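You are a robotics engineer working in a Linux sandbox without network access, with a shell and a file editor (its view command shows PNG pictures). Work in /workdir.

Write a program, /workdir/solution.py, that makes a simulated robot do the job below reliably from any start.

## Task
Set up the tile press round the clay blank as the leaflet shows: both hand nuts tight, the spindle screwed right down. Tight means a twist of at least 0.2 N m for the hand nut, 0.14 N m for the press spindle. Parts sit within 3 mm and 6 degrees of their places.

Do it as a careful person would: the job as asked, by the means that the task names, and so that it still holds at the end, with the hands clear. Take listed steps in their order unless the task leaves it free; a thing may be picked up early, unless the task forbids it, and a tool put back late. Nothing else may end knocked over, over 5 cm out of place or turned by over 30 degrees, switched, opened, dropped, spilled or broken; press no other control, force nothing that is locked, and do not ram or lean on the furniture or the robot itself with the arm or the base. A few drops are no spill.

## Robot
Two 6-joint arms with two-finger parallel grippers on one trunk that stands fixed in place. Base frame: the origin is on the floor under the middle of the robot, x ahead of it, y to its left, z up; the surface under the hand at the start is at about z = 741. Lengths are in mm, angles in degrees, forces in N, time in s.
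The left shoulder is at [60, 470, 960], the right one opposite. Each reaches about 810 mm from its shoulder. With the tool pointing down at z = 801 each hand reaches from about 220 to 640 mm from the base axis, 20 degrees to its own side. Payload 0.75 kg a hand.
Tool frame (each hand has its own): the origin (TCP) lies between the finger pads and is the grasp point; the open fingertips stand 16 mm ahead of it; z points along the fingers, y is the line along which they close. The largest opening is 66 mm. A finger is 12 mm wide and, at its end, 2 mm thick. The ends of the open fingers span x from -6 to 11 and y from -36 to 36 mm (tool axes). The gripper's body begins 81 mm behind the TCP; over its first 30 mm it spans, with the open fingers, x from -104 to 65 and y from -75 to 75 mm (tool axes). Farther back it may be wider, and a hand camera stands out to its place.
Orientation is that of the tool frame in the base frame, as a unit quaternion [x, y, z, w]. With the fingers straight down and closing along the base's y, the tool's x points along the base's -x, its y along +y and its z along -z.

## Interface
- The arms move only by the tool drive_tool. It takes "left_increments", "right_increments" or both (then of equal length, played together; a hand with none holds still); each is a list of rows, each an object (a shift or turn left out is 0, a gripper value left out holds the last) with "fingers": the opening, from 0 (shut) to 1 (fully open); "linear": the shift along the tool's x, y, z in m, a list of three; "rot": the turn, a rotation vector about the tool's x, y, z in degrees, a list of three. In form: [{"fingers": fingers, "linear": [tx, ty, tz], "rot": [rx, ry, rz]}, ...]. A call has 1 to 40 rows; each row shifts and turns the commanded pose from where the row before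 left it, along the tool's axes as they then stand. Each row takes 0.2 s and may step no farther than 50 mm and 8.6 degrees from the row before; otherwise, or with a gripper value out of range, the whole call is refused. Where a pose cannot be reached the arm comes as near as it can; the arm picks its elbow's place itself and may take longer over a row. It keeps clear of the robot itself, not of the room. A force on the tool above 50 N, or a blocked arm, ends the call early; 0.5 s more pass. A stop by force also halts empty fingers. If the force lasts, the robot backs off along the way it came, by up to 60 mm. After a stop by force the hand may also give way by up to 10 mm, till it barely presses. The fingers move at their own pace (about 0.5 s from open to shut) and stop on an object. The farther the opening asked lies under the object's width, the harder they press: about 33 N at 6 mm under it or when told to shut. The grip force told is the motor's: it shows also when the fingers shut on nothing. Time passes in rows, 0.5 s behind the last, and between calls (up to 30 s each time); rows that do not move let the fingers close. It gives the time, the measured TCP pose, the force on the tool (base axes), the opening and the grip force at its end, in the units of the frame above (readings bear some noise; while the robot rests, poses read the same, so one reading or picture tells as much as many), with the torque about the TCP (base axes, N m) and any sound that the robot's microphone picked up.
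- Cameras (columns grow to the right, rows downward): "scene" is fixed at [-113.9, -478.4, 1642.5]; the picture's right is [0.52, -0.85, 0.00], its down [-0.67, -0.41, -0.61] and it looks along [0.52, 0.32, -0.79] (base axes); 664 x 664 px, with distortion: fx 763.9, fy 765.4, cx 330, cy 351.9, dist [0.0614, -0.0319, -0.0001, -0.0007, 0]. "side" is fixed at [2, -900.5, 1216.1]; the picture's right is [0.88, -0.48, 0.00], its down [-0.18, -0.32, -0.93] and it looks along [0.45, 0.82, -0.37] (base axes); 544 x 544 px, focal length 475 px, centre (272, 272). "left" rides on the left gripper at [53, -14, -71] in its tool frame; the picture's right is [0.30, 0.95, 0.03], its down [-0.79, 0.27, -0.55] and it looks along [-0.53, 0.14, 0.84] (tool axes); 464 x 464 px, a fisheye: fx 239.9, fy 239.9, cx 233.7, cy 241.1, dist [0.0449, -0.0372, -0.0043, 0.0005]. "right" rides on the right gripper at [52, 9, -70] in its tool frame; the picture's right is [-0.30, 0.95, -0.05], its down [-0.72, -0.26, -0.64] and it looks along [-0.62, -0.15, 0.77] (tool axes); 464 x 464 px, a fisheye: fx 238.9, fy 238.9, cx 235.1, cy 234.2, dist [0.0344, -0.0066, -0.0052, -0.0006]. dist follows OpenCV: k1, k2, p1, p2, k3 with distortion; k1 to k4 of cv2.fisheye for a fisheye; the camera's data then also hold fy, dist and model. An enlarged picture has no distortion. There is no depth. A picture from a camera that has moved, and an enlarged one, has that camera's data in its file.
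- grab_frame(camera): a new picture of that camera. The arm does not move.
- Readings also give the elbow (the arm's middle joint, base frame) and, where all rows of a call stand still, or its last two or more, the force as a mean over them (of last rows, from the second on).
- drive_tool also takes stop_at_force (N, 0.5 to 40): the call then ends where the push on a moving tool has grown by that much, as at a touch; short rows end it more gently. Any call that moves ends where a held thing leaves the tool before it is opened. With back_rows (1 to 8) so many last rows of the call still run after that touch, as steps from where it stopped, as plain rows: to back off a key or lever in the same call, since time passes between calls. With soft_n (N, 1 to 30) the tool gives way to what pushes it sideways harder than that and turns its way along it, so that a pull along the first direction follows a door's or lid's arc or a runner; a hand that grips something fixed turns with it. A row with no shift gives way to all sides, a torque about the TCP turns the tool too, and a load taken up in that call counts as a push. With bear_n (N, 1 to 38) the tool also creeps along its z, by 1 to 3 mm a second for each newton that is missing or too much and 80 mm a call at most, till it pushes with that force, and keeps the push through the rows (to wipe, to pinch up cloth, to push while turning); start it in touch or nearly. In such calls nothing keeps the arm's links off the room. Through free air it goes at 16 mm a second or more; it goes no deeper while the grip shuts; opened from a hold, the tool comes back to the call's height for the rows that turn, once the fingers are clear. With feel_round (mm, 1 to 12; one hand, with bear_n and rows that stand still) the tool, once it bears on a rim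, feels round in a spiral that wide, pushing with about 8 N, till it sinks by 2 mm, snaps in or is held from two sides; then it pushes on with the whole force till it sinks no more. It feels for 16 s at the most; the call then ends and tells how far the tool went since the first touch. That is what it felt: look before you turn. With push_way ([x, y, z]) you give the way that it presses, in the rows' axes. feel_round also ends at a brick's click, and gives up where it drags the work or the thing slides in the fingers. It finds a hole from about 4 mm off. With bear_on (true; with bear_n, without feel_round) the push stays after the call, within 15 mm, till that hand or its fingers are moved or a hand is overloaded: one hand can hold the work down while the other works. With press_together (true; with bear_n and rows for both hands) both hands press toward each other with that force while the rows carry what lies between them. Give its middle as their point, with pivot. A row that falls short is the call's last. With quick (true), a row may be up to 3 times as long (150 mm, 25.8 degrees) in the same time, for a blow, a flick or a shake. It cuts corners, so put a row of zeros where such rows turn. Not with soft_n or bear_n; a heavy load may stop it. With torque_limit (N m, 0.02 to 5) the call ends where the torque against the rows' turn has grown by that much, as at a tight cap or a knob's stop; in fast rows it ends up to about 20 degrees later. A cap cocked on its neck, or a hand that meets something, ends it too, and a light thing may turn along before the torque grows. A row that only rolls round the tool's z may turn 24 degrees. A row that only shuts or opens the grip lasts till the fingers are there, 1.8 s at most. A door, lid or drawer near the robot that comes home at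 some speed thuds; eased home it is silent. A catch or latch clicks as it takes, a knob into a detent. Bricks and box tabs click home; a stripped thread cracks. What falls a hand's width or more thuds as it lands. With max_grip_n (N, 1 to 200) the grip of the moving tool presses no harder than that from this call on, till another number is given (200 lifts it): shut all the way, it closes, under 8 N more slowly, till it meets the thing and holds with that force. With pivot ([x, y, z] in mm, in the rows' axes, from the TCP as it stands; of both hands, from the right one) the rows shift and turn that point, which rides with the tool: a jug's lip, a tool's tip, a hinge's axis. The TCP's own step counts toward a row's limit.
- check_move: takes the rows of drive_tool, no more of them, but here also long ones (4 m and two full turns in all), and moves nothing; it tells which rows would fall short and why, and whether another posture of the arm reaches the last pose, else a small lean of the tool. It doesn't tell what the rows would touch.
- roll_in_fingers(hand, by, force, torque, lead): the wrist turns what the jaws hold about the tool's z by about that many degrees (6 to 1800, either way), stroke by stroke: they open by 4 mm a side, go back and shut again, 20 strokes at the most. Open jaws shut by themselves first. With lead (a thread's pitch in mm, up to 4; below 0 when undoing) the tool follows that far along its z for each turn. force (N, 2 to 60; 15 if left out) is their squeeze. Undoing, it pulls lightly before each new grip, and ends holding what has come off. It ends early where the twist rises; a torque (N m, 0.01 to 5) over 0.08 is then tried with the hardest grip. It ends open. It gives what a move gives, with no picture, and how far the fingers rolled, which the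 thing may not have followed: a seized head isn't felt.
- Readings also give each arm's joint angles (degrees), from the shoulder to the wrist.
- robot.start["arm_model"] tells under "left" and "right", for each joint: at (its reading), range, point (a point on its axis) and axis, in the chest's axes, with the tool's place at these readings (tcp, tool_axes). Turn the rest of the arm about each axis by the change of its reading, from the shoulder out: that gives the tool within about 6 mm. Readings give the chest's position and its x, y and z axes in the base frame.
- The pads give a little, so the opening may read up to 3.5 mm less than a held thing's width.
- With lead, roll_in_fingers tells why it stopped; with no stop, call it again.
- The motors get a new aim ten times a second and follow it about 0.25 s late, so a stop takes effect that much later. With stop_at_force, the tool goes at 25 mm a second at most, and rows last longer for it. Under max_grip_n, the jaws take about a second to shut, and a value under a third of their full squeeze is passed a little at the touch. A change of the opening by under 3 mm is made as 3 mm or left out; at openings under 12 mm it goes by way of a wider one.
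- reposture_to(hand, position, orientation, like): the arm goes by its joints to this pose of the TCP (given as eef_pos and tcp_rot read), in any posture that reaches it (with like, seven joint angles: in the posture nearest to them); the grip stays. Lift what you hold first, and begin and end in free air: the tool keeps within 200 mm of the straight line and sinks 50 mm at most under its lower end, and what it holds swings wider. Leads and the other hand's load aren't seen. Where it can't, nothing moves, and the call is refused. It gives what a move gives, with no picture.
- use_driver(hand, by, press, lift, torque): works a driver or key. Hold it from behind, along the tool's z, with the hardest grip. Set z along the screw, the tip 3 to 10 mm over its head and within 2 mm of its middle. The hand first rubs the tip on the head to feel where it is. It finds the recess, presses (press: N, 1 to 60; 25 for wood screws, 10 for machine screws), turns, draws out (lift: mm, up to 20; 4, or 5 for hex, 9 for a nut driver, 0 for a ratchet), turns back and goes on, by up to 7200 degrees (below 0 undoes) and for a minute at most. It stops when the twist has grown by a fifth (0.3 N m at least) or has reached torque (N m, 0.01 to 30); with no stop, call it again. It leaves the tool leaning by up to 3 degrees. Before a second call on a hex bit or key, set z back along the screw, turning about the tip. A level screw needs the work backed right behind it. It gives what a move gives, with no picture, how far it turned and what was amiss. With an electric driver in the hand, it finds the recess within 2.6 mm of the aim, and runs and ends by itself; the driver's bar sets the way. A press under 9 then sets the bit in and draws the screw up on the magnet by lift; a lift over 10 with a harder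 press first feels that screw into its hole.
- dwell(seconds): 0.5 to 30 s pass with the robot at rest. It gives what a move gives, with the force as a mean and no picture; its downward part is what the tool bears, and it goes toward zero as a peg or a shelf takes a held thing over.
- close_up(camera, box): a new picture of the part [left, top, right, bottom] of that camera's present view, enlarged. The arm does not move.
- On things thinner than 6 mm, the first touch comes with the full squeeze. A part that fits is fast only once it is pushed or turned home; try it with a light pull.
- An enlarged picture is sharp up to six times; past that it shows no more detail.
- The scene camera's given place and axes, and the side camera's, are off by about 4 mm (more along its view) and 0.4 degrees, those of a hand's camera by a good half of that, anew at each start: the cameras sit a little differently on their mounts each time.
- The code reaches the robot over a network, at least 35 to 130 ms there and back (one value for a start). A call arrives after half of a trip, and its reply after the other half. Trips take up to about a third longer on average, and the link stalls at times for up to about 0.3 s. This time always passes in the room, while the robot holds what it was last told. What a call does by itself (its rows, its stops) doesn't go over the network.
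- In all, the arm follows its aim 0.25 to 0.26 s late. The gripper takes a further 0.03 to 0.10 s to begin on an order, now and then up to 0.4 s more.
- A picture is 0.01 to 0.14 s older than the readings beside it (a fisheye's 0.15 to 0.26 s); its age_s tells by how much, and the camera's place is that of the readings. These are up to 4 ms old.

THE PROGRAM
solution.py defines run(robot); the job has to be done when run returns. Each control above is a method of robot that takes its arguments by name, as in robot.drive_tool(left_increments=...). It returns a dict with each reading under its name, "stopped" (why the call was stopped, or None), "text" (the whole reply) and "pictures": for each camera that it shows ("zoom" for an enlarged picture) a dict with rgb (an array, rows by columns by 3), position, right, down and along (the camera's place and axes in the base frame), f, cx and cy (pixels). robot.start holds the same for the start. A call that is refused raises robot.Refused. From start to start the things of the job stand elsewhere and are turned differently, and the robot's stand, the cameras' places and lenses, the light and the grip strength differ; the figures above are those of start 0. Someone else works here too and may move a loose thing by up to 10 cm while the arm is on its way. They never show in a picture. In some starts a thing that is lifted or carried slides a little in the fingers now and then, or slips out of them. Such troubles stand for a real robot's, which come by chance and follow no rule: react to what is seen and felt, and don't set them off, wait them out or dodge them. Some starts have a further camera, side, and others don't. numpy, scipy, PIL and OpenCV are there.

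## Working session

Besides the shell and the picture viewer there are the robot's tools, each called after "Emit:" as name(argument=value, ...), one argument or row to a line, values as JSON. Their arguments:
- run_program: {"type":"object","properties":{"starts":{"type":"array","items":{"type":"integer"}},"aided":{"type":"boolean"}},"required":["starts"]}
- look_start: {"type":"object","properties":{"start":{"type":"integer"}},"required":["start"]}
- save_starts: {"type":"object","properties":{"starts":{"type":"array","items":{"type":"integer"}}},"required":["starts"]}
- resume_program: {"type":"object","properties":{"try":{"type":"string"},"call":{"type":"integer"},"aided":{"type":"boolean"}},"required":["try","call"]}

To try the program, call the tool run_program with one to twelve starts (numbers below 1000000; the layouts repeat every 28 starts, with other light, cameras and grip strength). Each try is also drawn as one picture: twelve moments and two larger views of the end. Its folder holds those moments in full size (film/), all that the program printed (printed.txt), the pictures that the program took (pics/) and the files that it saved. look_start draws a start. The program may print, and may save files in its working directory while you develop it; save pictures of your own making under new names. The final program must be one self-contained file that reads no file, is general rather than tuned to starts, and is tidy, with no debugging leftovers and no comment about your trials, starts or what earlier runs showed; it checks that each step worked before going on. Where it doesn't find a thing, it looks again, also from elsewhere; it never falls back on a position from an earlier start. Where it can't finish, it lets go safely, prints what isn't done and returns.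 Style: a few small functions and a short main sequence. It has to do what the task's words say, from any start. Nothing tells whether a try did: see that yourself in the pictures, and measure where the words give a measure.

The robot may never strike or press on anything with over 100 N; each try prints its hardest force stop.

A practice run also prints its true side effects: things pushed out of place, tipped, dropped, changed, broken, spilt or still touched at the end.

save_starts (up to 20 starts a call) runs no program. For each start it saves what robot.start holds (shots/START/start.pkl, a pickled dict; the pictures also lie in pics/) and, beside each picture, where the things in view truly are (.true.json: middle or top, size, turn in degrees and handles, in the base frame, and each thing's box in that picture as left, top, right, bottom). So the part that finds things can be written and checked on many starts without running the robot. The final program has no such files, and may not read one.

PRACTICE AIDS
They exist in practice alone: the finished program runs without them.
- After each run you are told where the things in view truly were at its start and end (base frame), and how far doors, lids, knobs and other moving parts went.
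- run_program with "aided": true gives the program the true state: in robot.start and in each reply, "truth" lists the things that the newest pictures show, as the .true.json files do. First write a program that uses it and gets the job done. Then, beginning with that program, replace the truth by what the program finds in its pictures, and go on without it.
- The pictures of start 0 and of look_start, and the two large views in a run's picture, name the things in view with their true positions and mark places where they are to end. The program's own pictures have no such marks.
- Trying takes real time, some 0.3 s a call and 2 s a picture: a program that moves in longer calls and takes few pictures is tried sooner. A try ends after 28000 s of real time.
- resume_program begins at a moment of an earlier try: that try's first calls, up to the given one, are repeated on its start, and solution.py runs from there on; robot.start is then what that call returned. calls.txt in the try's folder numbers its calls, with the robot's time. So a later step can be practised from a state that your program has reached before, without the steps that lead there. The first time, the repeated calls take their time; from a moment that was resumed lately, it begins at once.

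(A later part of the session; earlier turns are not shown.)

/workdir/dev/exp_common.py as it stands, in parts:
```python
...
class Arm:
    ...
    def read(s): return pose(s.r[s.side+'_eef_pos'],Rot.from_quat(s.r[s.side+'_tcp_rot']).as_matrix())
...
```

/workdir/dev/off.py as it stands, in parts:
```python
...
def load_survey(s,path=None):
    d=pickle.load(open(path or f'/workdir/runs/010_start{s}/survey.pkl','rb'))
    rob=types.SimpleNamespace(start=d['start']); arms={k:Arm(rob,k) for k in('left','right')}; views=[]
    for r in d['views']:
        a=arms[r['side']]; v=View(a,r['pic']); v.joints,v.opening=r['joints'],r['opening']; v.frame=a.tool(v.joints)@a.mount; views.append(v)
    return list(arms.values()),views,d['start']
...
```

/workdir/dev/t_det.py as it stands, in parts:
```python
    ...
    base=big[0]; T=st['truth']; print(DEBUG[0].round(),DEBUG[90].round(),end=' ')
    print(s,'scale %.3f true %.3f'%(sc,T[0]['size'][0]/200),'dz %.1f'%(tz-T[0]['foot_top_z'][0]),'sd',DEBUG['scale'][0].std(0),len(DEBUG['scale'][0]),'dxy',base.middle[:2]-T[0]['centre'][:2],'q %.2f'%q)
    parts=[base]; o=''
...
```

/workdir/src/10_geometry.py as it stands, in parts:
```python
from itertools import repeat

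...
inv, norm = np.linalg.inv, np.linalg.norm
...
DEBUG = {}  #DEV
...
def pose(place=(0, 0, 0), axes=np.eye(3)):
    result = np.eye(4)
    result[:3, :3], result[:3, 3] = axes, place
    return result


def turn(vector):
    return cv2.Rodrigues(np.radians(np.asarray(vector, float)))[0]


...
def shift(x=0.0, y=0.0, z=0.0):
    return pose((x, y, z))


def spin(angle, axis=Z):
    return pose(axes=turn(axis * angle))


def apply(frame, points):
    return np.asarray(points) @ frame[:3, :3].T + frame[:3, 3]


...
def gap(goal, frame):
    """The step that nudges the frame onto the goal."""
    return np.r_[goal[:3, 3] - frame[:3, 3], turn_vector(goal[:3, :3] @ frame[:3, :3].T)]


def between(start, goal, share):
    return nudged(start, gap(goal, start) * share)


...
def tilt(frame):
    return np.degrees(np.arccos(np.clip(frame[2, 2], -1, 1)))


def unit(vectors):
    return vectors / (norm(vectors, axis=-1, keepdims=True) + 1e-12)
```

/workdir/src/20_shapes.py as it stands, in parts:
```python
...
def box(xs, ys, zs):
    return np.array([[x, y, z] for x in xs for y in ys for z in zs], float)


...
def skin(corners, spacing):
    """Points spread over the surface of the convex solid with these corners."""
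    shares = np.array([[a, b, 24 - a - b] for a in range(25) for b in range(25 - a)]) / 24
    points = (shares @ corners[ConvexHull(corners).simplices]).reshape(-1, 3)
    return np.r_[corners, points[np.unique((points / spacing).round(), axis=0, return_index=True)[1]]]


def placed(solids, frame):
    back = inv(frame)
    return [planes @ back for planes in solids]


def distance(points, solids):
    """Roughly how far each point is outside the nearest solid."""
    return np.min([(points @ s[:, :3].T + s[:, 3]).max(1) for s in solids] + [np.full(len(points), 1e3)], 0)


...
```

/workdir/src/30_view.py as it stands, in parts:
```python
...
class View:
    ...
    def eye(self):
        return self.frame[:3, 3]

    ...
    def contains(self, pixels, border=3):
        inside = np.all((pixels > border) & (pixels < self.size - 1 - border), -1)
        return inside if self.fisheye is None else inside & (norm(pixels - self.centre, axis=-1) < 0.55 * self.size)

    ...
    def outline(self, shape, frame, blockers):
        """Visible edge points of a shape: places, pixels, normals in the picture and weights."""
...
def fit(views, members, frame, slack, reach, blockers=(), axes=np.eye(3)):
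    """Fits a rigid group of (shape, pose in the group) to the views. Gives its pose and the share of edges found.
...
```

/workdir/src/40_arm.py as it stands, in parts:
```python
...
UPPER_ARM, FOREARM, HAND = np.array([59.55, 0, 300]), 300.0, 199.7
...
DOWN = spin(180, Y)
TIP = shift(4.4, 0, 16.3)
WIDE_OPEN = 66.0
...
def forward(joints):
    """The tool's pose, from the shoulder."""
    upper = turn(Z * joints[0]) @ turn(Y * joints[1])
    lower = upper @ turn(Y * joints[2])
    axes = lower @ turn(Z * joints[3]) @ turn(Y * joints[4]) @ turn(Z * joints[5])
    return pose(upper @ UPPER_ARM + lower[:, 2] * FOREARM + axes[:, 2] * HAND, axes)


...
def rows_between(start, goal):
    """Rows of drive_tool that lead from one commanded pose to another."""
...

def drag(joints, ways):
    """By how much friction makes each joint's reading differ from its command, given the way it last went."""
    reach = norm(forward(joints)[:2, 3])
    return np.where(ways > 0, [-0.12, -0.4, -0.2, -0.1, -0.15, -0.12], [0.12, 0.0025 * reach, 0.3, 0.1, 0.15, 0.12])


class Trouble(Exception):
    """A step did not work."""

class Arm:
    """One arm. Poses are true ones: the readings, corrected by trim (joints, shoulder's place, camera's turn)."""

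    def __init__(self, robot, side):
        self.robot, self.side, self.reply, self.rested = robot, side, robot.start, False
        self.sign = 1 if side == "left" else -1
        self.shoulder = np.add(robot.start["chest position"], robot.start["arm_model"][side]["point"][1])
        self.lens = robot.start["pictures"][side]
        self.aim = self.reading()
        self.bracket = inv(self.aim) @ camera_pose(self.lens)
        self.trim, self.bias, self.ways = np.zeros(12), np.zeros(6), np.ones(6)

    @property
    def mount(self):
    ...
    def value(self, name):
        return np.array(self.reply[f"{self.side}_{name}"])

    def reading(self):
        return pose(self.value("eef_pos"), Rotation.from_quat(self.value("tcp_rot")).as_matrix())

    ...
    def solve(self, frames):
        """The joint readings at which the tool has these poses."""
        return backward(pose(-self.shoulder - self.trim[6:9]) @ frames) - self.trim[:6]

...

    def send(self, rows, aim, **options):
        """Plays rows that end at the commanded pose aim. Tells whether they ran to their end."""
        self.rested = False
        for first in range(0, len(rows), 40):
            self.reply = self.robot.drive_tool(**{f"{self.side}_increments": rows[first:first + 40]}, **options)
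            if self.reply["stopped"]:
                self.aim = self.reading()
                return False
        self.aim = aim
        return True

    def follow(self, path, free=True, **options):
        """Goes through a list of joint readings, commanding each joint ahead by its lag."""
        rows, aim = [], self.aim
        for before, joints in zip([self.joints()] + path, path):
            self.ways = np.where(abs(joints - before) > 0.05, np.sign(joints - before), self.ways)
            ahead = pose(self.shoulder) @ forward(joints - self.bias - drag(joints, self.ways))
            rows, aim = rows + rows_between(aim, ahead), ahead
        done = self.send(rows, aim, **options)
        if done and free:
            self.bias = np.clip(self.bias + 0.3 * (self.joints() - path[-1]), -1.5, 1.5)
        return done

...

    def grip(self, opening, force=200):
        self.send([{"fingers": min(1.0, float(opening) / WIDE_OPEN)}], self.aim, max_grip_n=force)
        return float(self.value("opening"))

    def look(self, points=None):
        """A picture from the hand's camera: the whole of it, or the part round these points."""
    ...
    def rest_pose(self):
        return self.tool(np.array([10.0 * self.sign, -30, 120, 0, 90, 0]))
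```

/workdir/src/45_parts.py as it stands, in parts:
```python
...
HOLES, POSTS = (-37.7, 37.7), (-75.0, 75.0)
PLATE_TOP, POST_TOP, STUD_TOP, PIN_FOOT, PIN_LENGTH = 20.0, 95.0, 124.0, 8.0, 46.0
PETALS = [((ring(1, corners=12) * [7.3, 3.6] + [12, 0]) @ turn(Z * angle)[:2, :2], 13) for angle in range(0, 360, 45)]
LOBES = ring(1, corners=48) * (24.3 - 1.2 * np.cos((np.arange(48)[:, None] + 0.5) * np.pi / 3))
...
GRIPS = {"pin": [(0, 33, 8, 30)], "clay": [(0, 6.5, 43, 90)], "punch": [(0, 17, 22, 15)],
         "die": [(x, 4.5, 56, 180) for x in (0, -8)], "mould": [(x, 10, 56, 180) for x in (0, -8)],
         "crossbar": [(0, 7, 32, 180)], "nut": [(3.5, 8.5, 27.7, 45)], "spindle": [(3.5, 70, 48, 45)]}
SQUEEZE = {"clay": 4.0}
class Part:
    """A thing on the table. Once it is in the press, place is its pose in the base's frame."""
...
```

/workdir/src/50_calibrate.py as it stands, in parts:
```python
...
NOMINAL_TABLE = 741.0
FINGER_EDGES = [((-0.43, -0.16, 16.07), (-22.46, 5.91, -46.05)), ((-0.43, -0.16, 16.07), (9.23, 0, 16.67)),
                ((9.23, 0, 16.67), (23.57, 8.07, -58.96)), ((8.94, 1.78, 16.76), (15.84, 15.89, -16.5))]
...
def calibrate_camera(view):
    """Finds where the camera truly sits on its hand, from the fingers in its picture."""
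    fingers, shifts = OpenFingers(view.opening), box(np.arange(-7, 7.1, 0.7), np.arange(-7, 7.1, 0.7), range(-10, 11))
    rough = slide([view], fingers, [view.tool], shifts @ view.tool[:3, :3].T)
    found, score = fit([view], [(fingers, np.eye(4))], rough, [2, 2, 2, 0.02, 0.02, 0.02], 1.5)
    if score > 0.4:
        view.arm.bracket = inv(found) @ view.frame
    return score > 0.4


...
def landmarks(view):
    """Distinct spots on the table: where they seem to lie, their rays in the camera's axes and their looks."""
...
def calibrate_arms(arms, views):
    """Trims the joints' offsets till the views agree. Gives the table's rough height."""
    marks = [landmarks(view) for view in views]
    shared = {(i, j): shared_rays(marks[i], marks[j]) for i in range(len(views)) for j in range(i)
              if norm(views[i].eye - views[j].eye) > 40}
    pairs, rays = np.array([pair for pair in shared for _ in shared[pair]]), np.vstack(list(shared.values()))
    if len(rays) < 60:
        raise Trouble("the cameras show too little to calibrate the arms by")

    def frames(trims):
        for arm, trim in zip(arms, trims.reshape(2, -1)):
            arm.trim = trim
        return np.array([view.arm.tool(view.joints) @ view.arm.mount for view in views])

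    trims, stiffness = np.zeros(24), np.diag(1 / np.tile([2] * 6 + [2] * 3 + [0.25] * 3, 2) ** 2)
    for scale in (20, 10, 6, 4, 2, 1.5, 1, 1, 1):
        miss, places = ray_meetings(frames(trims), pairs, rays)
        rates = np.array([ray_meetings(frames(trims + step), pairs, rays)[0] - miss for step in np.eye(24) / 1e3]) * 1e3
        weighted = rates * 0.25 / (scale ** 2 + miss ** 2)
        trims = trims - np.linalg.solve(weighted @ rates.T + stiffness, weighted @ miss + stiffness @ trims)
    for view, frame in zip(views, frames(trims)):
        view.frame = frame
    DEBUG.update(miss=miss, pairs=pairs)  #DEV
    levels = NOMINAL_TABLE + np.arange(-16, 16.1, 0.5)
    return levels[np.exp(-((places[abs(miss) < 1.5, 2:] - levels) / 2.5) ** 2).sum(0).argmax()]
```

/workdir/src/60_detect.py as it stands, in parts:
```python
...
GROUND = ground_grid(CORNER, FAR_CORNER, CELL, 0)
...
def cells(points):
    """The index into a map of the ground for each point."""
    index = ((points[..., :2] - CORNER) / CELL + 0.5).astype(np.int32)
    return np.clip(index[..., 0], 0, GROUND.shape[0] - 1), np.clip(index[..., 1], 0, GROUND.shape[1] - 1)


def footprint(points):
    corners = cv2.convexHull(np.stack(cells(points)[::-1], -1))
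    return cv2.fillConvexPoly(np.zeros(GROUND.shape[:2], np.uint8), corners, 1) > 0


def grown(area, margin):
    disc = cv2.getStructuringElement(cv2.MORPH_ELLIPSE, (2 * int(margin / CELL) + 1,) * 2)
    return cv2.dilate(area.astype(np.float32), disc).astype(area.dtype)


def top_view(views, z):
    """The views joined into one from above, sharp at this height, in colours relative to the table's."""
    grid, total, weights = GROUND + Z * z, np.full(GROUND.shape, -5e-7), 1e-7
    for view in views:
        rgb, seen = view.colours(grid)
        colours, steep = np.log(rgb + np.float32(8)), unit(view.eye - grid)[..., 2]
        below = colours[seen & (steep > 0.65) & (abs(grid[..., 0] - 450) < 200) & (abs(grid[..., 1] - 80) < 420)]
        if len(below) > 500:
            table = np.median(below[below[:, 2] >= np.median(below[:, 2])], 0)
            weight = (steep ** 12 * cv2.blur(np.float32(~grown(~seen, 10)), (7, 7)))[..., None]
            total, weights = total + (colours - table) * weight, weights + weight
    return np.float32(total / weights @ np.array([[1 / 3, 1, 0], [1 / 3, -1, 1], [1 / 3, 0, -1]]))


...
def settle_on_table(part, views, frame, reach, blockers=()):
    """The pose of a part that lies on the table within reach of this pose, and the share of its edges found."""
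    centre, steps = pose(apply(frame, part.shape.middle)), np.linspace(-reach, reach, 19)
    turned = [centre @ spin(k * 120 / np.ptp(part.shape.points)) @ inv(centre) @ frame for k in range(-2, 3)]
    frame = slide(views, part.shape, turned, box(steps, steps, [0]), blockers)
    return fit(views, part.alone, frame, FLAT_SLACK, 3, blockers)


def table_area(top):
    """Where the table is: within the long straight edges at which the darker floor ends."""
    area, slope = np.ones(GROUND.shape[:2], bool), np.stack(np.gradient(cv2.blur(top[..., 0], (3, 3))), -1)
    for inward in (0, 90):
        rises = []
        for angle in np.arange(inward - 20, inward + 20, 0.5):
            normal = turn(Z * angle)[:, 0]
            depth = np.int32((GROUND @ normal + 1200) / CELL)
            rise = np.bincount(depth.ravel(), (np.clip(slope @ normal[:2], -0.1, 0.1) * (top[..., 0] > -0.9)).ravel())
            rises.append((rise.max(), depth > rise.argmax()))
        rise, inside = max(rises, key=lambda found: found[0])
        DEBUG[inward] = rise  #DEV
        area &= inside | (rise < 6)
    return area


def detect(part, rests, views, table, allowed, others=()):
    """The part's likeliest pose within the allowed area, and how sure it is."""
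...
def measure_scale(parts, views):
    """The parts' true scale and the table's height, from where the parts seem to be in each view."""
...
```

View /tmp/v/a.png

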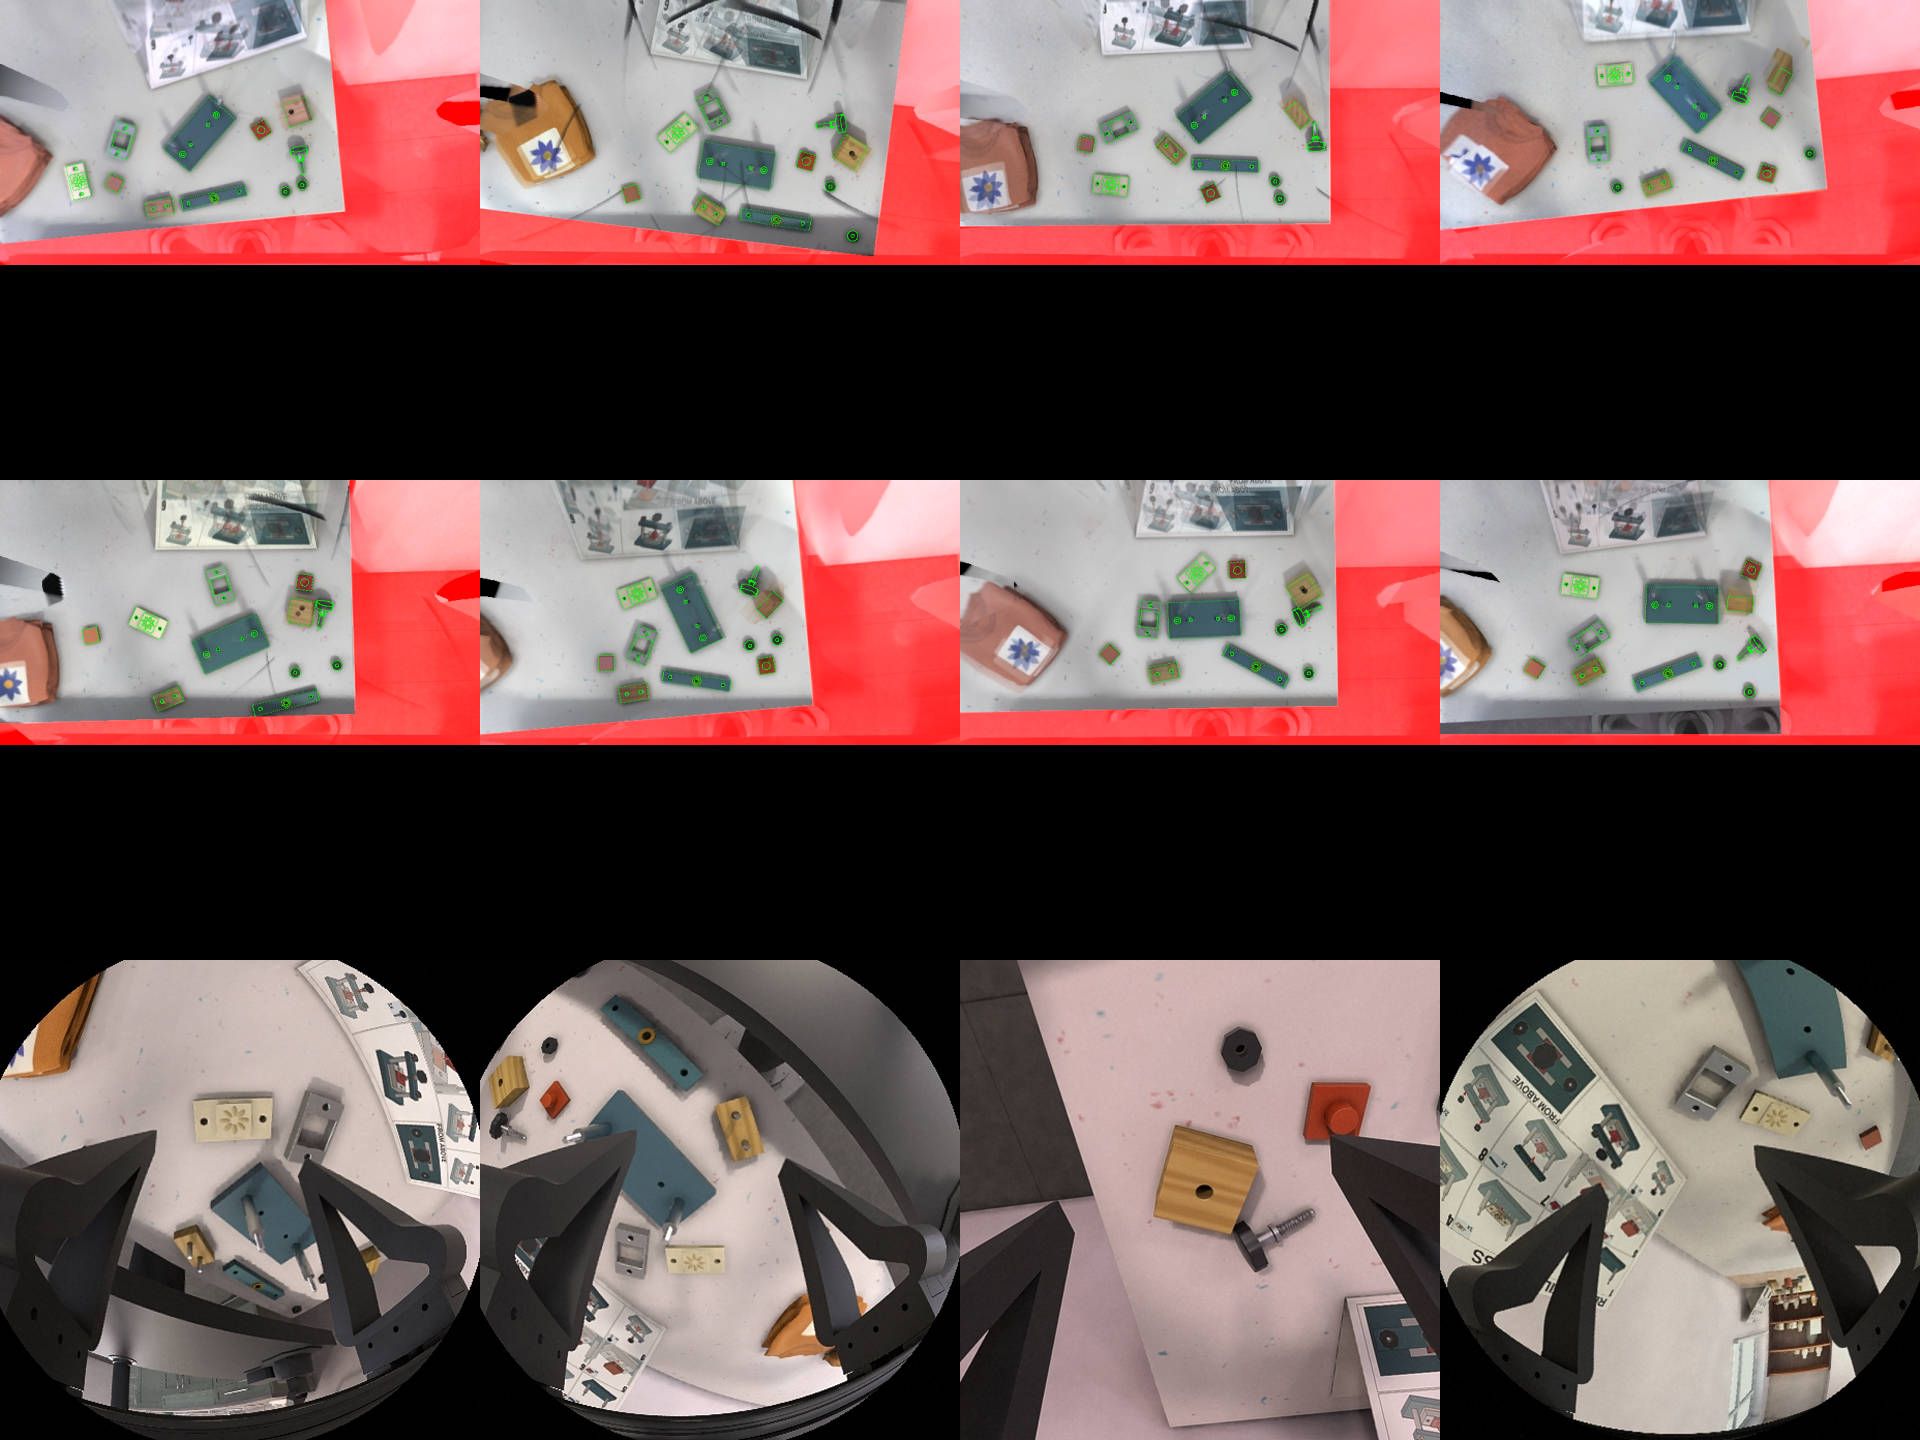

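```bash
cd /workdir && python3 - <<'EOF'
s=open('/workdir/src/30_view.py').read()
s=s.replace("< 0.55 * self.size","< 0.52 * self.size")
open('/workdir/src/30_view.py','w').write(s)
s=open('/workdir/src/60_detect.py').read()
s=s.replace("(top[..., 0] > -0.9)).ravel())","np.clip(2 * top[..., 0] + 2.2, 0, 1)).ravel())").replace("rise < 6","rise < 4")
open('/workdir/src/60_detect.py','w').write(s)

s=open('/workdir/src/40_arm.py').read()
i=s.index('    def follow'); j=s.index('    def grip')
s=s[:i]+'''    def follow(self, frames, fine=False, **options):
        """Goes through these poses, commanding each joint ahead by its lag. A fine move starts from the present lag."""
        rows, aim, joints = [], self.aim, self.joints()
        bias = joints - self.joints(aim) - drag(joints, self.ways) if fine else self.bias
        for frame in frames:
            before, joints = joints, self.solve(self.within_reach(frame))
            self.ways = np.where(abs(joints - before) > 0.05, np.sign(joints - before), self.ways)
            ahead = pose(self.shoulder) @ forward(joints - bias - drag(joints, self.ways))
            rows, aim = rows + rows_between(aim, ahead), ahead
        self.send(rows, aim, **options)

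    def within_reach(self, frame):
        """The pose, drawn towards the shoulder as far as the arm's length needs."""
        inward = unit((self.shoulder - apply(frame, -Z * HAND)) * [1, 1, 0])
        for step in range(0, 100, 2):
            if self.leeway(pose(inward * step) @ frame) > -1.5:
                return pose(inward * step) @ frame
        raise Trouble(f"the {self.side} arm cannot reach {frame[:3, 3].round()}")

    def route(self, start, goal):
        """The poses on a way by the joints, one for each row."""
        ends = self.solve(start), self.solve(goal)
        frames = [self.tool(joints) for joints in np.linspace(*ends, 13)]
        rows = 12 * max(max(norm(gap(b, a)[:3]) / 36, norm(gap(b, a)[3:]) / 7.5) for a, b in zip(frames, frames[1:]))
        return [self.tool(joints) for joints in np.linspace(*ends, int(rows) + 2)]

    def go(self, frames):
        """A move through free air, from which the arm learns how its joints sag."""
        self.follow(frames)
        self.bias = np.clip(self.bias + 0.35 * (self.joints() - self.solve(self.within_reach(frames[-1]))), -1.5, 1.5)

    def line(self, goal, pace=15.0, **options):
        self.follow(straight(self.tool(), goal, pace), **options)

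    def steer(self, goal, point, tolerance):
        """Brings a point of the tool over its place at the goal with the wrist alone, whose joints stick least."""
        for _ in range(7):
            tool, yaw = self.tool(), gap(goal, self.tool())[5]
            if norm((apply(goal, point) - apply(tool, point))[:2]) < tolerance and abs(yaw) < 0.6 * tolerance:
                return
            wrist = pose(apply(tool, -Z * HAND))
            turned = spin(yaw) @ inv(wrist) @ tool
            lever = apply(turned, point)
            miss = (apply(inv(wrist) @ goal, point) - lever) * [1, 1, 0]
            self.follow([wrist @ pose(axes=turn(np.degrees(0.8 * np.cross(lever, miss) / (lever @ lever)))) @ turned], fine=True)

    def lower(self, goal, tolerance=1.0):
        """Comes down to a pose through free air, and takes up what friction and sag leave."""
        self.go(straight(self.tool(), shift(z=7) @ goal, 12))
        self.line(goal, 4, fine=True)
        if self.tool()[2, 3] > goal[2, 3] + 1:
            self.line(goal, fine=True)
        self.steer(goal, TIP[:3, 3], tolerance)

'''+s[j:]
s=s.replace('''        """Plays rows that end at the commanded pose aim. Tells whether they ran to their end."""''','''        """Plays rows that end at the commanded pose aim."""''')
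s=s.replace('''                self.aim = self.reading()
                return False
        self.aim = aim
        return True
''','''                self.aim = self.reading()
                raise Stopped(f"the {self.side} arm was stopped: {self.reply['stopped']}")
        self.aim = aim
''')
s=s.replace('''class Arm:''','''class Stopped(Trouble):
    """The robot ended a move early."""


class Arm:''')
s=s.replace('''def drag(''','''def straight(start, goal, pace):
    """The poses on a straight way at so many mm a row."""
    count = int(max(norm(gap(goal, start)[:3]) / pace, norm(gap(goal, start)[3:]) / 6)) + 1
    return [between(start, goal, k / count) for k in range(1, count + 1)]


def drag(''')
s=s.replace('''    def send(''','''    def hand_points(self, opening):
        return np.vstack([skin(piece, 6 if k < 2 else 11) for k, piece in enumerate(self.hand(opening))])

    def send(''')
s=s.replace('''        self.trim, self.bias, self.ways = np.zeros(12), np.zeros(6), np.ones(6)
''','''        self.trim, self.bias, self.ways = np.zeros(12), np.zeros(6), np.ones(6)
        self.load = self.hold = None
''')
open('/workdir/src/40_arm.py','w').write(s)

s=open('/workdir/src/45_parts.py').read()
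s=s.replace('''"crossbar": [(0, 7, 32, 180)],''','''"base": [(0, 38, 18, 15)], "crossbar": [(0, 7, 32, 180)],''')
s+='''
    def grasps(self, arm):
        """The tool's poses, in the part's frame, in which the hand can take it, and the part's width in each."""
        frames, widths = [], []
        for offset, height, width, step in GRIPS[self.kind]:
            hand = arm.hand_points(width * self.scale + 9)
            for x, yaw, lean in product(POSTS if self.kind == "base" else [0], range(0, 360, step), range(-180, 180, 5)):
                frame = pose(self.scale * np.array([x, 0, height])) @ spin(yaw) @ spin(lean, Y) @ DOWN @ shift(offset) @ inv(TIP)
                usable = any((rest @ twin @ frame)[2, 2] < -0.45 for rest in [np.eye(4)] + self.rests for twin in self.twins)
                if usable and distance(apply(frame, hand), self.shape.solids).min() > 3:
                    frames.append(frame)
                    widths.append(width * self.scale)
        return np.array(frames), np.array(widths)
'''
open('/workdir/src/45_parts.py','w').write(s)
EOF
sed -i 's/^from itertools import repeat/from itertools import product, repeat/' src/10_geometry.py
cat >> src/10_geometry.py <<'EOF'
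LOGFILE = []  #DEV
def log(*words):  #DEV
    np.set_printoptions(suppress=True, linewidth=200, precision=2)  #DEV
    words = [round(float(w), 2) if isinstance(w, (float, np.floating)) else w for w in words]  #DEV
    print(int(DEBUG["t"]()) if "t" in DEBUG else "", *words, file=LOGFILE[0] if LOGFILE else None, flush=True)  #DEV
def snap(tag, view, *groups):  #DEV
    DEBUG.get("snap", lambda *a: None)(tag, view, *groups)  #DEV
EOF
cat > src/70_bench.py <<'EOF'


# ---------------------------------------------------------------- the workbench

# Where the left hand looks from: place, turn about the upright, lean about x and y. The right hand mirrors it.
LOOKOUTS = [(330, 300, 990, 0, 0, 0), (520, 320, 990, 40, 0, -12), (500, 200, 960, -150, 0, 0), (520, 40, 980, -70, -18, -18),
            (400, 90, 940, -90, 0, 0), (300, 40, 980, 30, -15, 12), (400, 200, 930, 100, 10, -18)]
LOOSE = ["base", "crossbar", "punch", "mould", "pin holder", "clay", "spindle holder", "die", "nut", "nut", "spindle"]
SURE = 0.38


def lookouts(arm, twist=0):
    for x, y, z, yaw, roll, pitch in LOOKOUTS:
        yield pose((x, y * arm.sign, z), turn((roll * arm.sign, pitch, 0))) @ spin(yaw * arm.sign + twist) @ DOWN


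def around(points, margin):
    return (points[::5, None] + box(*[(-margin, margin)] * 2, [0])).reshape(-1, 3)


class Bench:
    """All that is known of the table and the things on it."""

    def __init__(self, robot):
        self.robot, self.arms = robot, [Arm(robot, side) for side in ("left", "right")]
        self.parts, self.table, self.scale = [], NOMINAL_TABLE, 0.96
        self.area, self.clutter = np.ones(GROUND.shape[:2], bool), np.full(GROUND.shape[:2], 135, np.float32)

    def all(self, kind):
        return [part for part in self.parts if part.kind == kind]

    @property
    def base(self):
        return self.parts[0]

    def heights(self, skip=()):
        """A map of how high things stand over the table."""
        result = self.clutter.copy()
        for part in self.parts:
            for piece in part.shape.pieces if part not in skip else []:
                corners = apply(part.frame, piece)
                result = np.maximum(result, footprint(corners) * np.float32(corners[:, 2].max() - self.table))
        return result

    def solids(self, skip=()):
        return [solid for part in self.parts if part not in skip for solid in part.solids]

    def travel(self, arm, goal):
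        """Takes the hand and its load up, across over all that is in the way, and down to the goal."""
        other = self.arms[arm is self.arms[0]]
        if norm(gap(goal, arm.rest_pose())) > 1 and norm(gap(other.rest_pose(), other.tool())[:3]) > 40:
            self.travel(other, other.rest_pose())
        points = arm.hand_points(float(arm.value("opening")))
        if arm.load:
            points = np.r_[points, apply(arm.hold, arm.load.shape.points)]
        start, goal = arm.tool(), arm.within_reach(goal)
        route, heights = arm.route(start, goal), grown(self.heights([arm.load]), 24) + self.table + 20
        level = max(f[2, 3] + (heights[cells(apply(f, points))] - apply(f, points)[:, 2]).max() for f in route)
        levels = np.maximum(level, np.linspace(start[2, 3], goal[2, 3], len(route)))
        route = [shift(z=z - frame[2, 3]) @ frame for z, frame in zip(levels, route)]
        arm.go(straight(start, route[0], 22) + route[1:] + straight(route[-1], goal, 22))

    def tour(self, twist=0):
        """Pictures of the whole table from both hands."""
        views = []
        for arm in self.arms:
            for frame in lookouts(arm, twist):
                if arm.leeway(frame) > 0:
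                    self.travel(arm, frame)
                    views.append(arm.look())
                    arm.calibrated = arm.calibrated or calibrate_camera(arm.look(apply(arm.tool(), FINGERTIPS)))
        DEBUG.get("tour", lambda v: None)(views)  #DEV
        return views

    def survey(self):
        """Calibrates the arms and finds all things, with further tours till all are found."""
        views = []
        for twist in (0, 60, -60):
            views += self.tour(twist)
            self.table = calibrate_arms(self.arms, views)
            top = top_view(views, self.table)
            self.area = table_area(top)
            for _ in range(2):
                self.scale, self.table = measure_scale(self.find_all(LOOSE[:2], views, 0), views)
            found = self.find_all(LOOSE, views, SURE)
            if sum(part.kind != "spindle holder" for part in found) == len(LOOSE) - 1:
                return self.take_stock(found, top)
        raise Trouble("not all parts of the press were found")

    def find_all(self, kinds, views, least):
        found = []
        for kind in kinds:
            part = Part(kind, self.scale)
            part.frame, score = detect(part, part.rests, views, self.table, grown(self.area, 14), found)
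            log("found", kind, score)  #DEV
            found += [part] * bool(score > least)
        return found

    def take_stock(self, found, top):
        """Notes the parts, the pins in their holder, and whatever else lies on the table."""
        self.parts = found
        holder = self.all("pin holder")[0]
        self.parts += [Part("pin", self.scale, holder.frame @ pose(self.scale * place)) for place in PINS_IN_HOLDER]
        strange = self.area & ((abs(top[..., 1:]).max(2) > 0.16) | (top[..., 0] < -1.0)) & ~grown(self.heights() != self.clutter, 0)
        for part in self.parts:
            strange &= ~grown(footprint(part.points), 22)
        strange = ~grown(~grown(~grown(~strange, 8), 60), 50)
        self.clutter = np.float32(50 * strange)

    def group(self, part):
        """The parts that are fitted to a picture as one with this one, the leading one first."""
        if part is self.base or part.place is not None:
            return [self.base] + [other for other in self.parts if other.place is not None]
        holder = self.all("pin holder")[0]
        rack = [holder] + [pin for pin in self.all("pin") if norm(pin.middle - holder.middle) < 30 and tilt(pin.frame) < 15
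                           and all(pin is not arm.load for arm in self.arms)]
        return rack if part in rack else [part]

    def locate(self, view, part, reach=12):
        """Brings the pose of a part on the table, and of those that go with it, up to date. Tells how sure it is."""
        group = self.group(part)
        lead, blockers = group[0], self.solids(group)
        members = [(other.shape, inv(lead.frame) @ other.frame) for other in group]
        frame = settle_on_table(lead, [view], lead.frame, reach, blockers)[0] if reach else lead.frame
        frame, score = fit([view], members, frame, (10, 10, 3, 0.4, 0.4, 10), 2.5, blockers)
        log("locate", part.kind, score, gap(frame, lead.frame))  #DEV
        snap("locate " + part.kind, view, (members, frame, blockers))  #DEV
        if score > SURE:
            for other, (_, local) in zip(group, members):
                other.frame = frame @ local
        return score
EOF
python3 - <<'EOF'
s=open('/workdir/src/70_bench.py').read()
s=s.replace(" & ~grown(self.heights() != self.clutter, 0)","")
open('/workdir/src/70_bench.py','w').write(s)
s=open('/workdir/src/45_parts.py').read()
s=s.replace("PETALS =","PINS_IN_HOLDER = box((-20, 20), [0], [4.5])\nPETALS =")
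open('/workdir/src/45_parts.py','w').write(s)
s=open('/workdir/src/50_calibrate.py').read()
s=s.replace("FINGER_EDGES = [","FINGERTIPS = box((0, 10), (-40, 40), (-10, 20))\nFINGER_EDGES = [")
s=s.replace("view.arm.bracket = inv(found) @ view.frame","view.arm.bracket = pose(gap(inv(found) @ view.frame, view.arm.mount)[:3]) @ view.arm.bracket")
s=s.replace('''    marks = [landmarks(view) for view in views]
''','''    for view in views:
        view.frame = view.arm.tool(view.joints) @ view.arm.mount
    marks = [landmarks(view) for view in views]
''')
open('/workdir/src/50_calibrate.py','w').write(s)
s=open('/workdir/src/40_arm.py').read()
s=s.replace("        self.load = self.hold = None\n","        self.calibrated, self.load, self.hold = False, None, None\n")
open('/workdir/src/40_arm.py','w').write(s)
EOF
cat > dev/hooks.py <<'EOF'

import pickle, traceback, time, os
def dev_begin(bench):
    robot=bench.robot
    LOGFILE.append(open('log.txt','w')); DEBUG['t']=lambda:max(a.reply['t'] for a in bench.arms); n=[0]; saved=[]
    def rec(v): return dict(side=v.arm.side,joints=v.joints,opening=v.opening,frame=v.frame,pic=dict(rgb=v.rgb,f=v.focal[0],fy=v.focal[1],cx=v.centre[0],cy=v.centre[1],model=None if v.fisheye is None else 'fisheye',dist=v.fisheye))
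    def tour(views):
        saved.extend(rec(v) for v in views); pickle.dump(dict(start=robot.start,views=saved,brackets=[a.bracket for a in bench.arms]),open('survey.pkl','wb'))
    def snap_(tag,view,*groups):
        img=view.rgb[...,::-1].copy()
        for (members,frame,blockers),col in zip(groups,((0,255,0),(255,0,255))):
            for k,(sh,loc) in enumerate(members):
                b=list(blockers)+[s for j,(s2,l2) in enumerate(members) if j!=k for s in placed(s2.solids,frame@l2)]
                for p in view.outline(sh,frame@loc,b)[1]: cv2.circle(img,tuple(int(v) for v in p*16),10,col,-1,cv2.LINE_AA,4)
        n[0]+=1; cv2.putText(img,f"{n[0]} {tag} t{int(DEBUG['t']())}",(4,16),0,.55,(0,255,255),1)
        cv2.imwrite(f's{n[0]:03d}.jpg',img,[cv2.IMWRITE_JPEG_QUALITY,88]); log('   snap',n[0])
        r=rec(view); r['pic']['rgb']=cv2.imencode('.jpg',view.rgb,[cv2.IMWRITE_JPEG_QUALITY,97])[1]
        with open('snaps.pkl','ab') as f: pickle.dump(dict(n=n[0],tag=tag,view=r,state=dev_state(bench)),f)
    DEBUG.update(tour=tour,snap=snap_)
def dev_state(bench):
    return dict(t=DEBUG['t'](),table=bench.table,scale=bench.scale,parts=[(p.kind,p.frame,p.place) for p in bench.parts],arms=[{k:getattr(a,k) for k in('trim','bracket','bias','ways','aim','hold')}|{'load':bench.parts.index(a.load) if a.load else None} for a in bench.arms])
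def dev_mark(bench,tag):
    log('MARK',tag)
    with open('marks.pkl','ab') as f: pickle.dump((tag,dev_state(bench)|dict(area=np.packbits(bench.area),clutter=np.packbits(bench.clutter>0))),f)
def dev_restore(bench,st):
    bench.table,bench.scale=st['table'],st['scale']; bench.parts=[]
    for k,f,pl in st['parts']: bench.parts.append(Part(k,bench.scale,f)); bench.parts[-1].place=pl
    if 'area' in st:
        un=lambda b:np.unpackbits(b)[:GROUND[...,0].size].reshape(GROUND.shape[:2])>0
        bench.area,bench.clutter=un(st['area']),np.float32(50*un(st['clutter']))
    for a,d in zip(bench.arms,st['arms']):
        a.__dict__.update(d); a.calibrated=True; a.load=None if d['load'] is None else bench.parts[d['load']]
def dev_truth(bench,arm,*names):
    r=bench.robot.grab_frame(camera=arm.side)
    for t in r.get('truth',[]):
        if any(n in t['name'] for n in names): log('   TRUTH',t['name'],t['centre'],t.get('yaw'),t.get('tilt'),t.get('foot_top_z'),{k:v for k,v in t.items() if k not in('name','centre','yaw','tilt','foot_top_z','size','box')})
EOF
cat > src/75_plan.py <<'EOF'


# ---------------------------------------------------------------- choosing grasps

NEVER = 1e3


def opening_for(width):
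    return min(WIDE_OPEN, width + 12)


def pose_costs(bench, arm, tools, opening, heights):
    """How awkward each of these tool poses is, from lean, reach and room round the hand; NEVER where it can't be."""
    costs = np.full(len(tools), NEVER)
    lean = np.degrees(np.arccos(np.clip(-tools[:, 2, 2], -1, 1)))
    use = np.flatnonzero(lean < 63)
    leeway = np.minimum(arm.leeway(tools[use]), arm.leeway(shift(z=25) @ tools[use])) if len(use) else use
    use, leeway = use[leeway > 3], leeway[leeway > 3]
    hand, maps = np.float32(arm.hand_points(opening)), [grown(heights, margin) for margin in (2, 4, 8, 12)]
    slack = bench.table + 0.05 * (TIP[2, 3] - hand[:, 2])
    for first in range(0, len(use), 1000):
        batch = use[first:first + 1000]
        points = hand @ np.float32(tools[batch, :3, :3]).transpose(0, 2, 1) + np.float32(tools[batch, None, :3, 3])
        index = cells(points)
        hits = [(points[..., 2] < level[index] + slack).any(1) for level in maps]
        costs[batch] = np.dot([NEVER, 1.0, 0.3, 0.1], hits) + (lean[batch] / 60) ** 2
    costs[use] += 0.5 * np.clip(1 - leeway / 22, 0, 1)
    return costs


def grasp_costs(bench, part, grasps, frames):
    """For each pose of the part, each arm and each grasp, how awkward it is to take or leave it there."""
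    (tools, widths), heights = grasps, bench.heights([part])
    tools = (np.array(frames)[:, None] @ tools).reshape(-1, 4, 4)
    costs = [pose_costs(bench, arm, tools, opening_for(widths.max()), heights) for arm in bench.arms]
    return np.reshape(costs, (2, len(frames), -1)).transpose(1, 0, 2)
EOF
cat > dev/x_drag.py <<'EOF'

def run(robot):
    bench=Bench(robot); dev_begin(bench)
    try:
        bench.survey(); dev_mark(bench,'survey')
        base=bench.base; x0=robot.start['truth'][0]['centre'][0]
        t0=time.time(); grasps=base.grasps(bench.arms[0]); log('grasps',len(grasps[0]),time.time()-t0)
        moves={492:[(-50,45,0),(50,0,0),(-50,20,0)],594:[(-50,50,0),(40,-10,0),(-50,20,0)],518:[(-60,60,0),(30,0,0),(-40,30,0)]}[int(x0)]
        for k,mv in enumerate(moves):
            c=grasp_costs(bench,base,grasps,[base.frame])[0]; T=base.frame@grasps[0]
            along=abs(T[:,:3,1]@unit(np.array(mv,float)))
            c=c+(along if k<2 else -along)*.4; c[1]+=1
            i,g=np.unravel_index(c.argmin(),c.shape); arm=bench.arms[i]; G=grasps[0][g]
            log('grasp',arm.side,c[i,g],'lean',180-tilt(T[g]),'along',along[g])
            arm.grip(34); bench.travel(arm,shift(z=100)@base.frame@G); bench.locate(arm.look(),base)
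            arm.lower(base.frame@G); bench.locate(arm.look(),base,0); log('at',gap(base.frame@G,arm.tool())); arm.steer(base.frame@G,TIP[:3,3],.8)
            log('grip',arm.grip(0)); dev_truth(bench,arm,'base'); start=arm.tool()
            for j in range(1,4):
                try: arm.line(pose(np.array(mv)*j/3+unit(np.array(mv,float))*10)@start,5)
                except Stopped as e: log(e)
                log('pull',gap(arm.tool(),start),arm.value('ft_force'),arm.value('opening')); dev_truth(bench,arm,'base')
                bench.locate(arm.look(),base,25); log('   post in tool',apply(inv(arm.tool())@base.frame,(G@TIP)[:3,3]))
            arm.line(arm.tool()); arm.grip(34); arm.line(shift(z=100)@arm.tool()); bench.locate(arm.look(),base)
        bench.travel(arm,arm.rest_pose())
    except Exception: log(traceback.format_exc()); print(traceback.format_exc()[-600:])
EOF
dev/build.sh dev/hooks.py dev/x_drag.py; python3 -c "
exec(open('dev/off.py').read())
arms,_,_=load_survey(1)
for k in GRIPS:
    t0=time.time(); g=Part(k,.95).grasps(arms[0]); print(k,len(g[0]),round(time.time()-t0,1))
t0=time.time(); print(len(arms[0].hand_points(30)),time.time()-t0)"
```

```text
pin 732 0.3
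clay 100 0.0
punch 552 0.2
die 100 0.1
mould 100 0.1
base 1130 0.7
crossbar 50 0.1
nut 200 0.1
spindle 440 0.3
1213 0.018686771392822266
```

Emit:
run_program(
  starts=[1,9,26],
  aided=true,
)

```text
start 1: the program ran to its end; ended at 198 s after 138 calls; force stops 0; side effects: none; picture: runs/011_start1/film.png
truly, at the start (base frame, mm): press base middle [492.0, 138.0, 806.0], turned -41.0 degrees; guide pin middle [290.0, 263.0, 773.0], turned 55.0 degrees; guide pin middle [298.0, 226.0, 773.0], turned -46.0 degrees; flower die middle [365.0, 464.0, 753.0], turned -167.0 degrees; tile mould middle [476.0, 347.0, 756.0], turned -17.0 degrees; clay blank middle [360.0, 368.0, 752.0], turned -114.0 degrees; square punch middle [503.0, -29.0, 760.0], turned 32.0 degrees; press crossbar middle [321.0, 99.0, 756.0], turned -77.0 degrees; hand nut middle [336.0, -95.0, 754.0], turned -5.0 degrees; hand nut middle [354.0, -140.0, 754.0], turned -66.0 degrees; press spindle middle [418.0, -137.0, 762.0], turned -180.0 degrees; spindle holder middle [551.0, -127.0, 766.0], turned -71.0 degrees; pin holder middle [294.0, 245.0, 756.0], turned -78.0 degrees; folded orange t-shirt middle [413.0, 669.0, 777.0]
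truly, at the end (base frame, mm): press base middle [424.0, 200.0, 806.0], turned -41.0 degrees; guide pin middle [290.0, 263.0, 773.0], turned 55.0 degrees; guide pin middle [298.0, 226.0, 773.0], turned -46.0 degrees; flower die middle [365.0, 464.0, 753.0], turned -167.0 degrees; tile mould middle [476.0, 347.0, 756.0], turned -17.0 degrees; clay blank middle [360.0, 368.0, 752.0], turned -114.0 degrees; square punch middle [503.0, -29.0, 760.0], turned 32.0 degrees; press crossbar middle [321.0, 99.0, 756.0], turned -77.0 degrees; hand nut middle [336.0, -95.0, 754.0], turned -5.0 degrees; hand nut middle [354.0, -140.0, 754.0], turned -66.0 degrees; press spindle middle [418.0, -137.0, 762.0], turned -180.0 degrees; folded orange t-shirt middle [413.0, 669.0, 777.0]; folded orange t-shirt middle [405.0, 667.0, 757.0]; pin holder middle [294.0, 245.0, 756.0], turned -78.0 degrees

start 9: the program ran to its end; ended at 193 s after 143 calls; force stops 0; side effects: none; picture: runs/011_start9/film.png
truly, at the start (base frame, mm): press base middle [518.0, 22.0, 799.0], turned -91.0 degrees; guide pin middle [327.0, 292.0, 765.0], turned -62.0 degrees; guide pin middle [346.0, 257.0, 765.0], turned -62.0 degrees; flower die middle [570.0, 299.0, 744.0], turned 83.0 degrees; tile mould middle [427.0, 273.0, 747.0], turned 124.0 degrees; clay blank middle [346.0, 421.0, 743.0], turned 148.0 degrees; square punch middle [613.0, -166.0, 751.0], turned 158.0 degrees; press crossbar middle [334.0, 61.0, 747.0], turned 110.0 degrees; hand nut middle [357.0, -79.0, 745.0], turned -10.0 degrees; hand nut middle [283.0, -160.0, 745.0], turned 157.0 degrees; press spindle middle [393.0, -158.0, 753.0], turned 105.0 degrees; pin holder middle [336.0, 275.0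, 747.0], turned -62.0 degrees; spindle holder middle [521.0, -135.0, 772.0], turned -96.0 degrees
truly, at the end (base frame, mm): press base middle [450.0, 118.0, 799.0], turned -67.0 degrees; guide pin middle [327.0, 292.0, 765.0], turned -62.0 degrees; guide pin middle [346.0, 257.0, 765.0], turned -62.0 degrees; flower die middle [570.0, 299.0, 744.0], turned 83.0 degrees; tile mould middle [427.0, 274.0, 747.0], turned 124.0 degrees; clay blank middle [346.0, 421.0, 743.0], turned 148.0 degrees; square punch middle [613.0, -166.0, 751.0], turned 158.0 degrees; press crossbar middle [334.0, 61.0, 747.0], turned 110.0 degrees; hand nut middle [357.0, -79.0, 745.0], turned -10.0 degrees; hand nut middle [283.0, -160.0, 745.0], turned 157.0 degrees; press spindle middle [393.0, -158.0, 753.0], turned 105.0 degrees; folded orange t-shirt middle [405.0, 673.0, 767.0]; folded orange t-shirt middle [405.0, 664.0, 747.0]; pin holder middle [336.0, 275.0, 747.0], turned -62.0 degrees

start 26: the program ran to its end; ended at 205 s after 134 calls; force stops 0; side effects: none; picture: runs/011_start26/film.png
truly, at the start (base frame, mm): press base middle [594.0, 15.0, 806.0], turned 43.0 degrees; guide pin middle [349.0, 109.0, 774.0], turned -71.0 degrees; guide pin middle [362.0, 74.0, 774.0], turned -71.0 degrees; flower die middle [651.0, 207.0, 753.0], turned 96.0 degrees; tile mould middle [466.0, 251.0, 757.0], turned 5.0 degrees; clay blank middle [536.0, -214.0, 752.0], turned -35.0 degrees; square punch middle [387.0, -205.0, 760.0], turned 163.0 degrees; press crossbar middle [421.0, -59.0, 756.0], turned -117.0 degrees; hand nut middle [348.0, 199.0, 755.0], turned 124.0 degrees; hand nut middle [441.0, -320.0, 755.0], turned 125.0 degrees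; press spindle middle [618.0, -140.0, 762.0], turned -70.0 degrees; pin holder middle [355.0, 91.0, 757.0], turned -71.0 degrees; spindle holder middle [637.0, -241.0, 780.0], turned -29.0 degrees
truly, at the end (base frame, mm): press base middle [559.0, 34.0, 806.0], turned 20.0 degrees; guide pin middle [349.0, 109.0, 774.0], turned -71.0 degrees; guide pin middle [362.0, 74.0, 774.0], turned -71.0 degrees; flower die middle [651.0, 207.0, 753.0], turned 96.0 degrees; tile mould middle [466.0, 251.0, 757.0], turned 5.0 degrees; clay blank middle [536.0, -214.0, 752.0], turned -35.0 degrees; square punch middle [387.0, -205.0, 760.0], turned 163.0 degrees; press crossbar middle [417.0, -58.0, 756.0], turned -112.0 degrees; hand nut middle [348.0, 199.0, 755.0], turned 124.0 degrees; hand nut middle [441.0, -320.0, 755.0], turned 125.0 degrees; press spindle middle [618.0, -140.0, 762.0], turned -70.0 degrees; folded orange t-shirt middle [446.0, 500.0, 777.0]; folded orange t-shirt middle [437.0, 499.0, 757.0]
```

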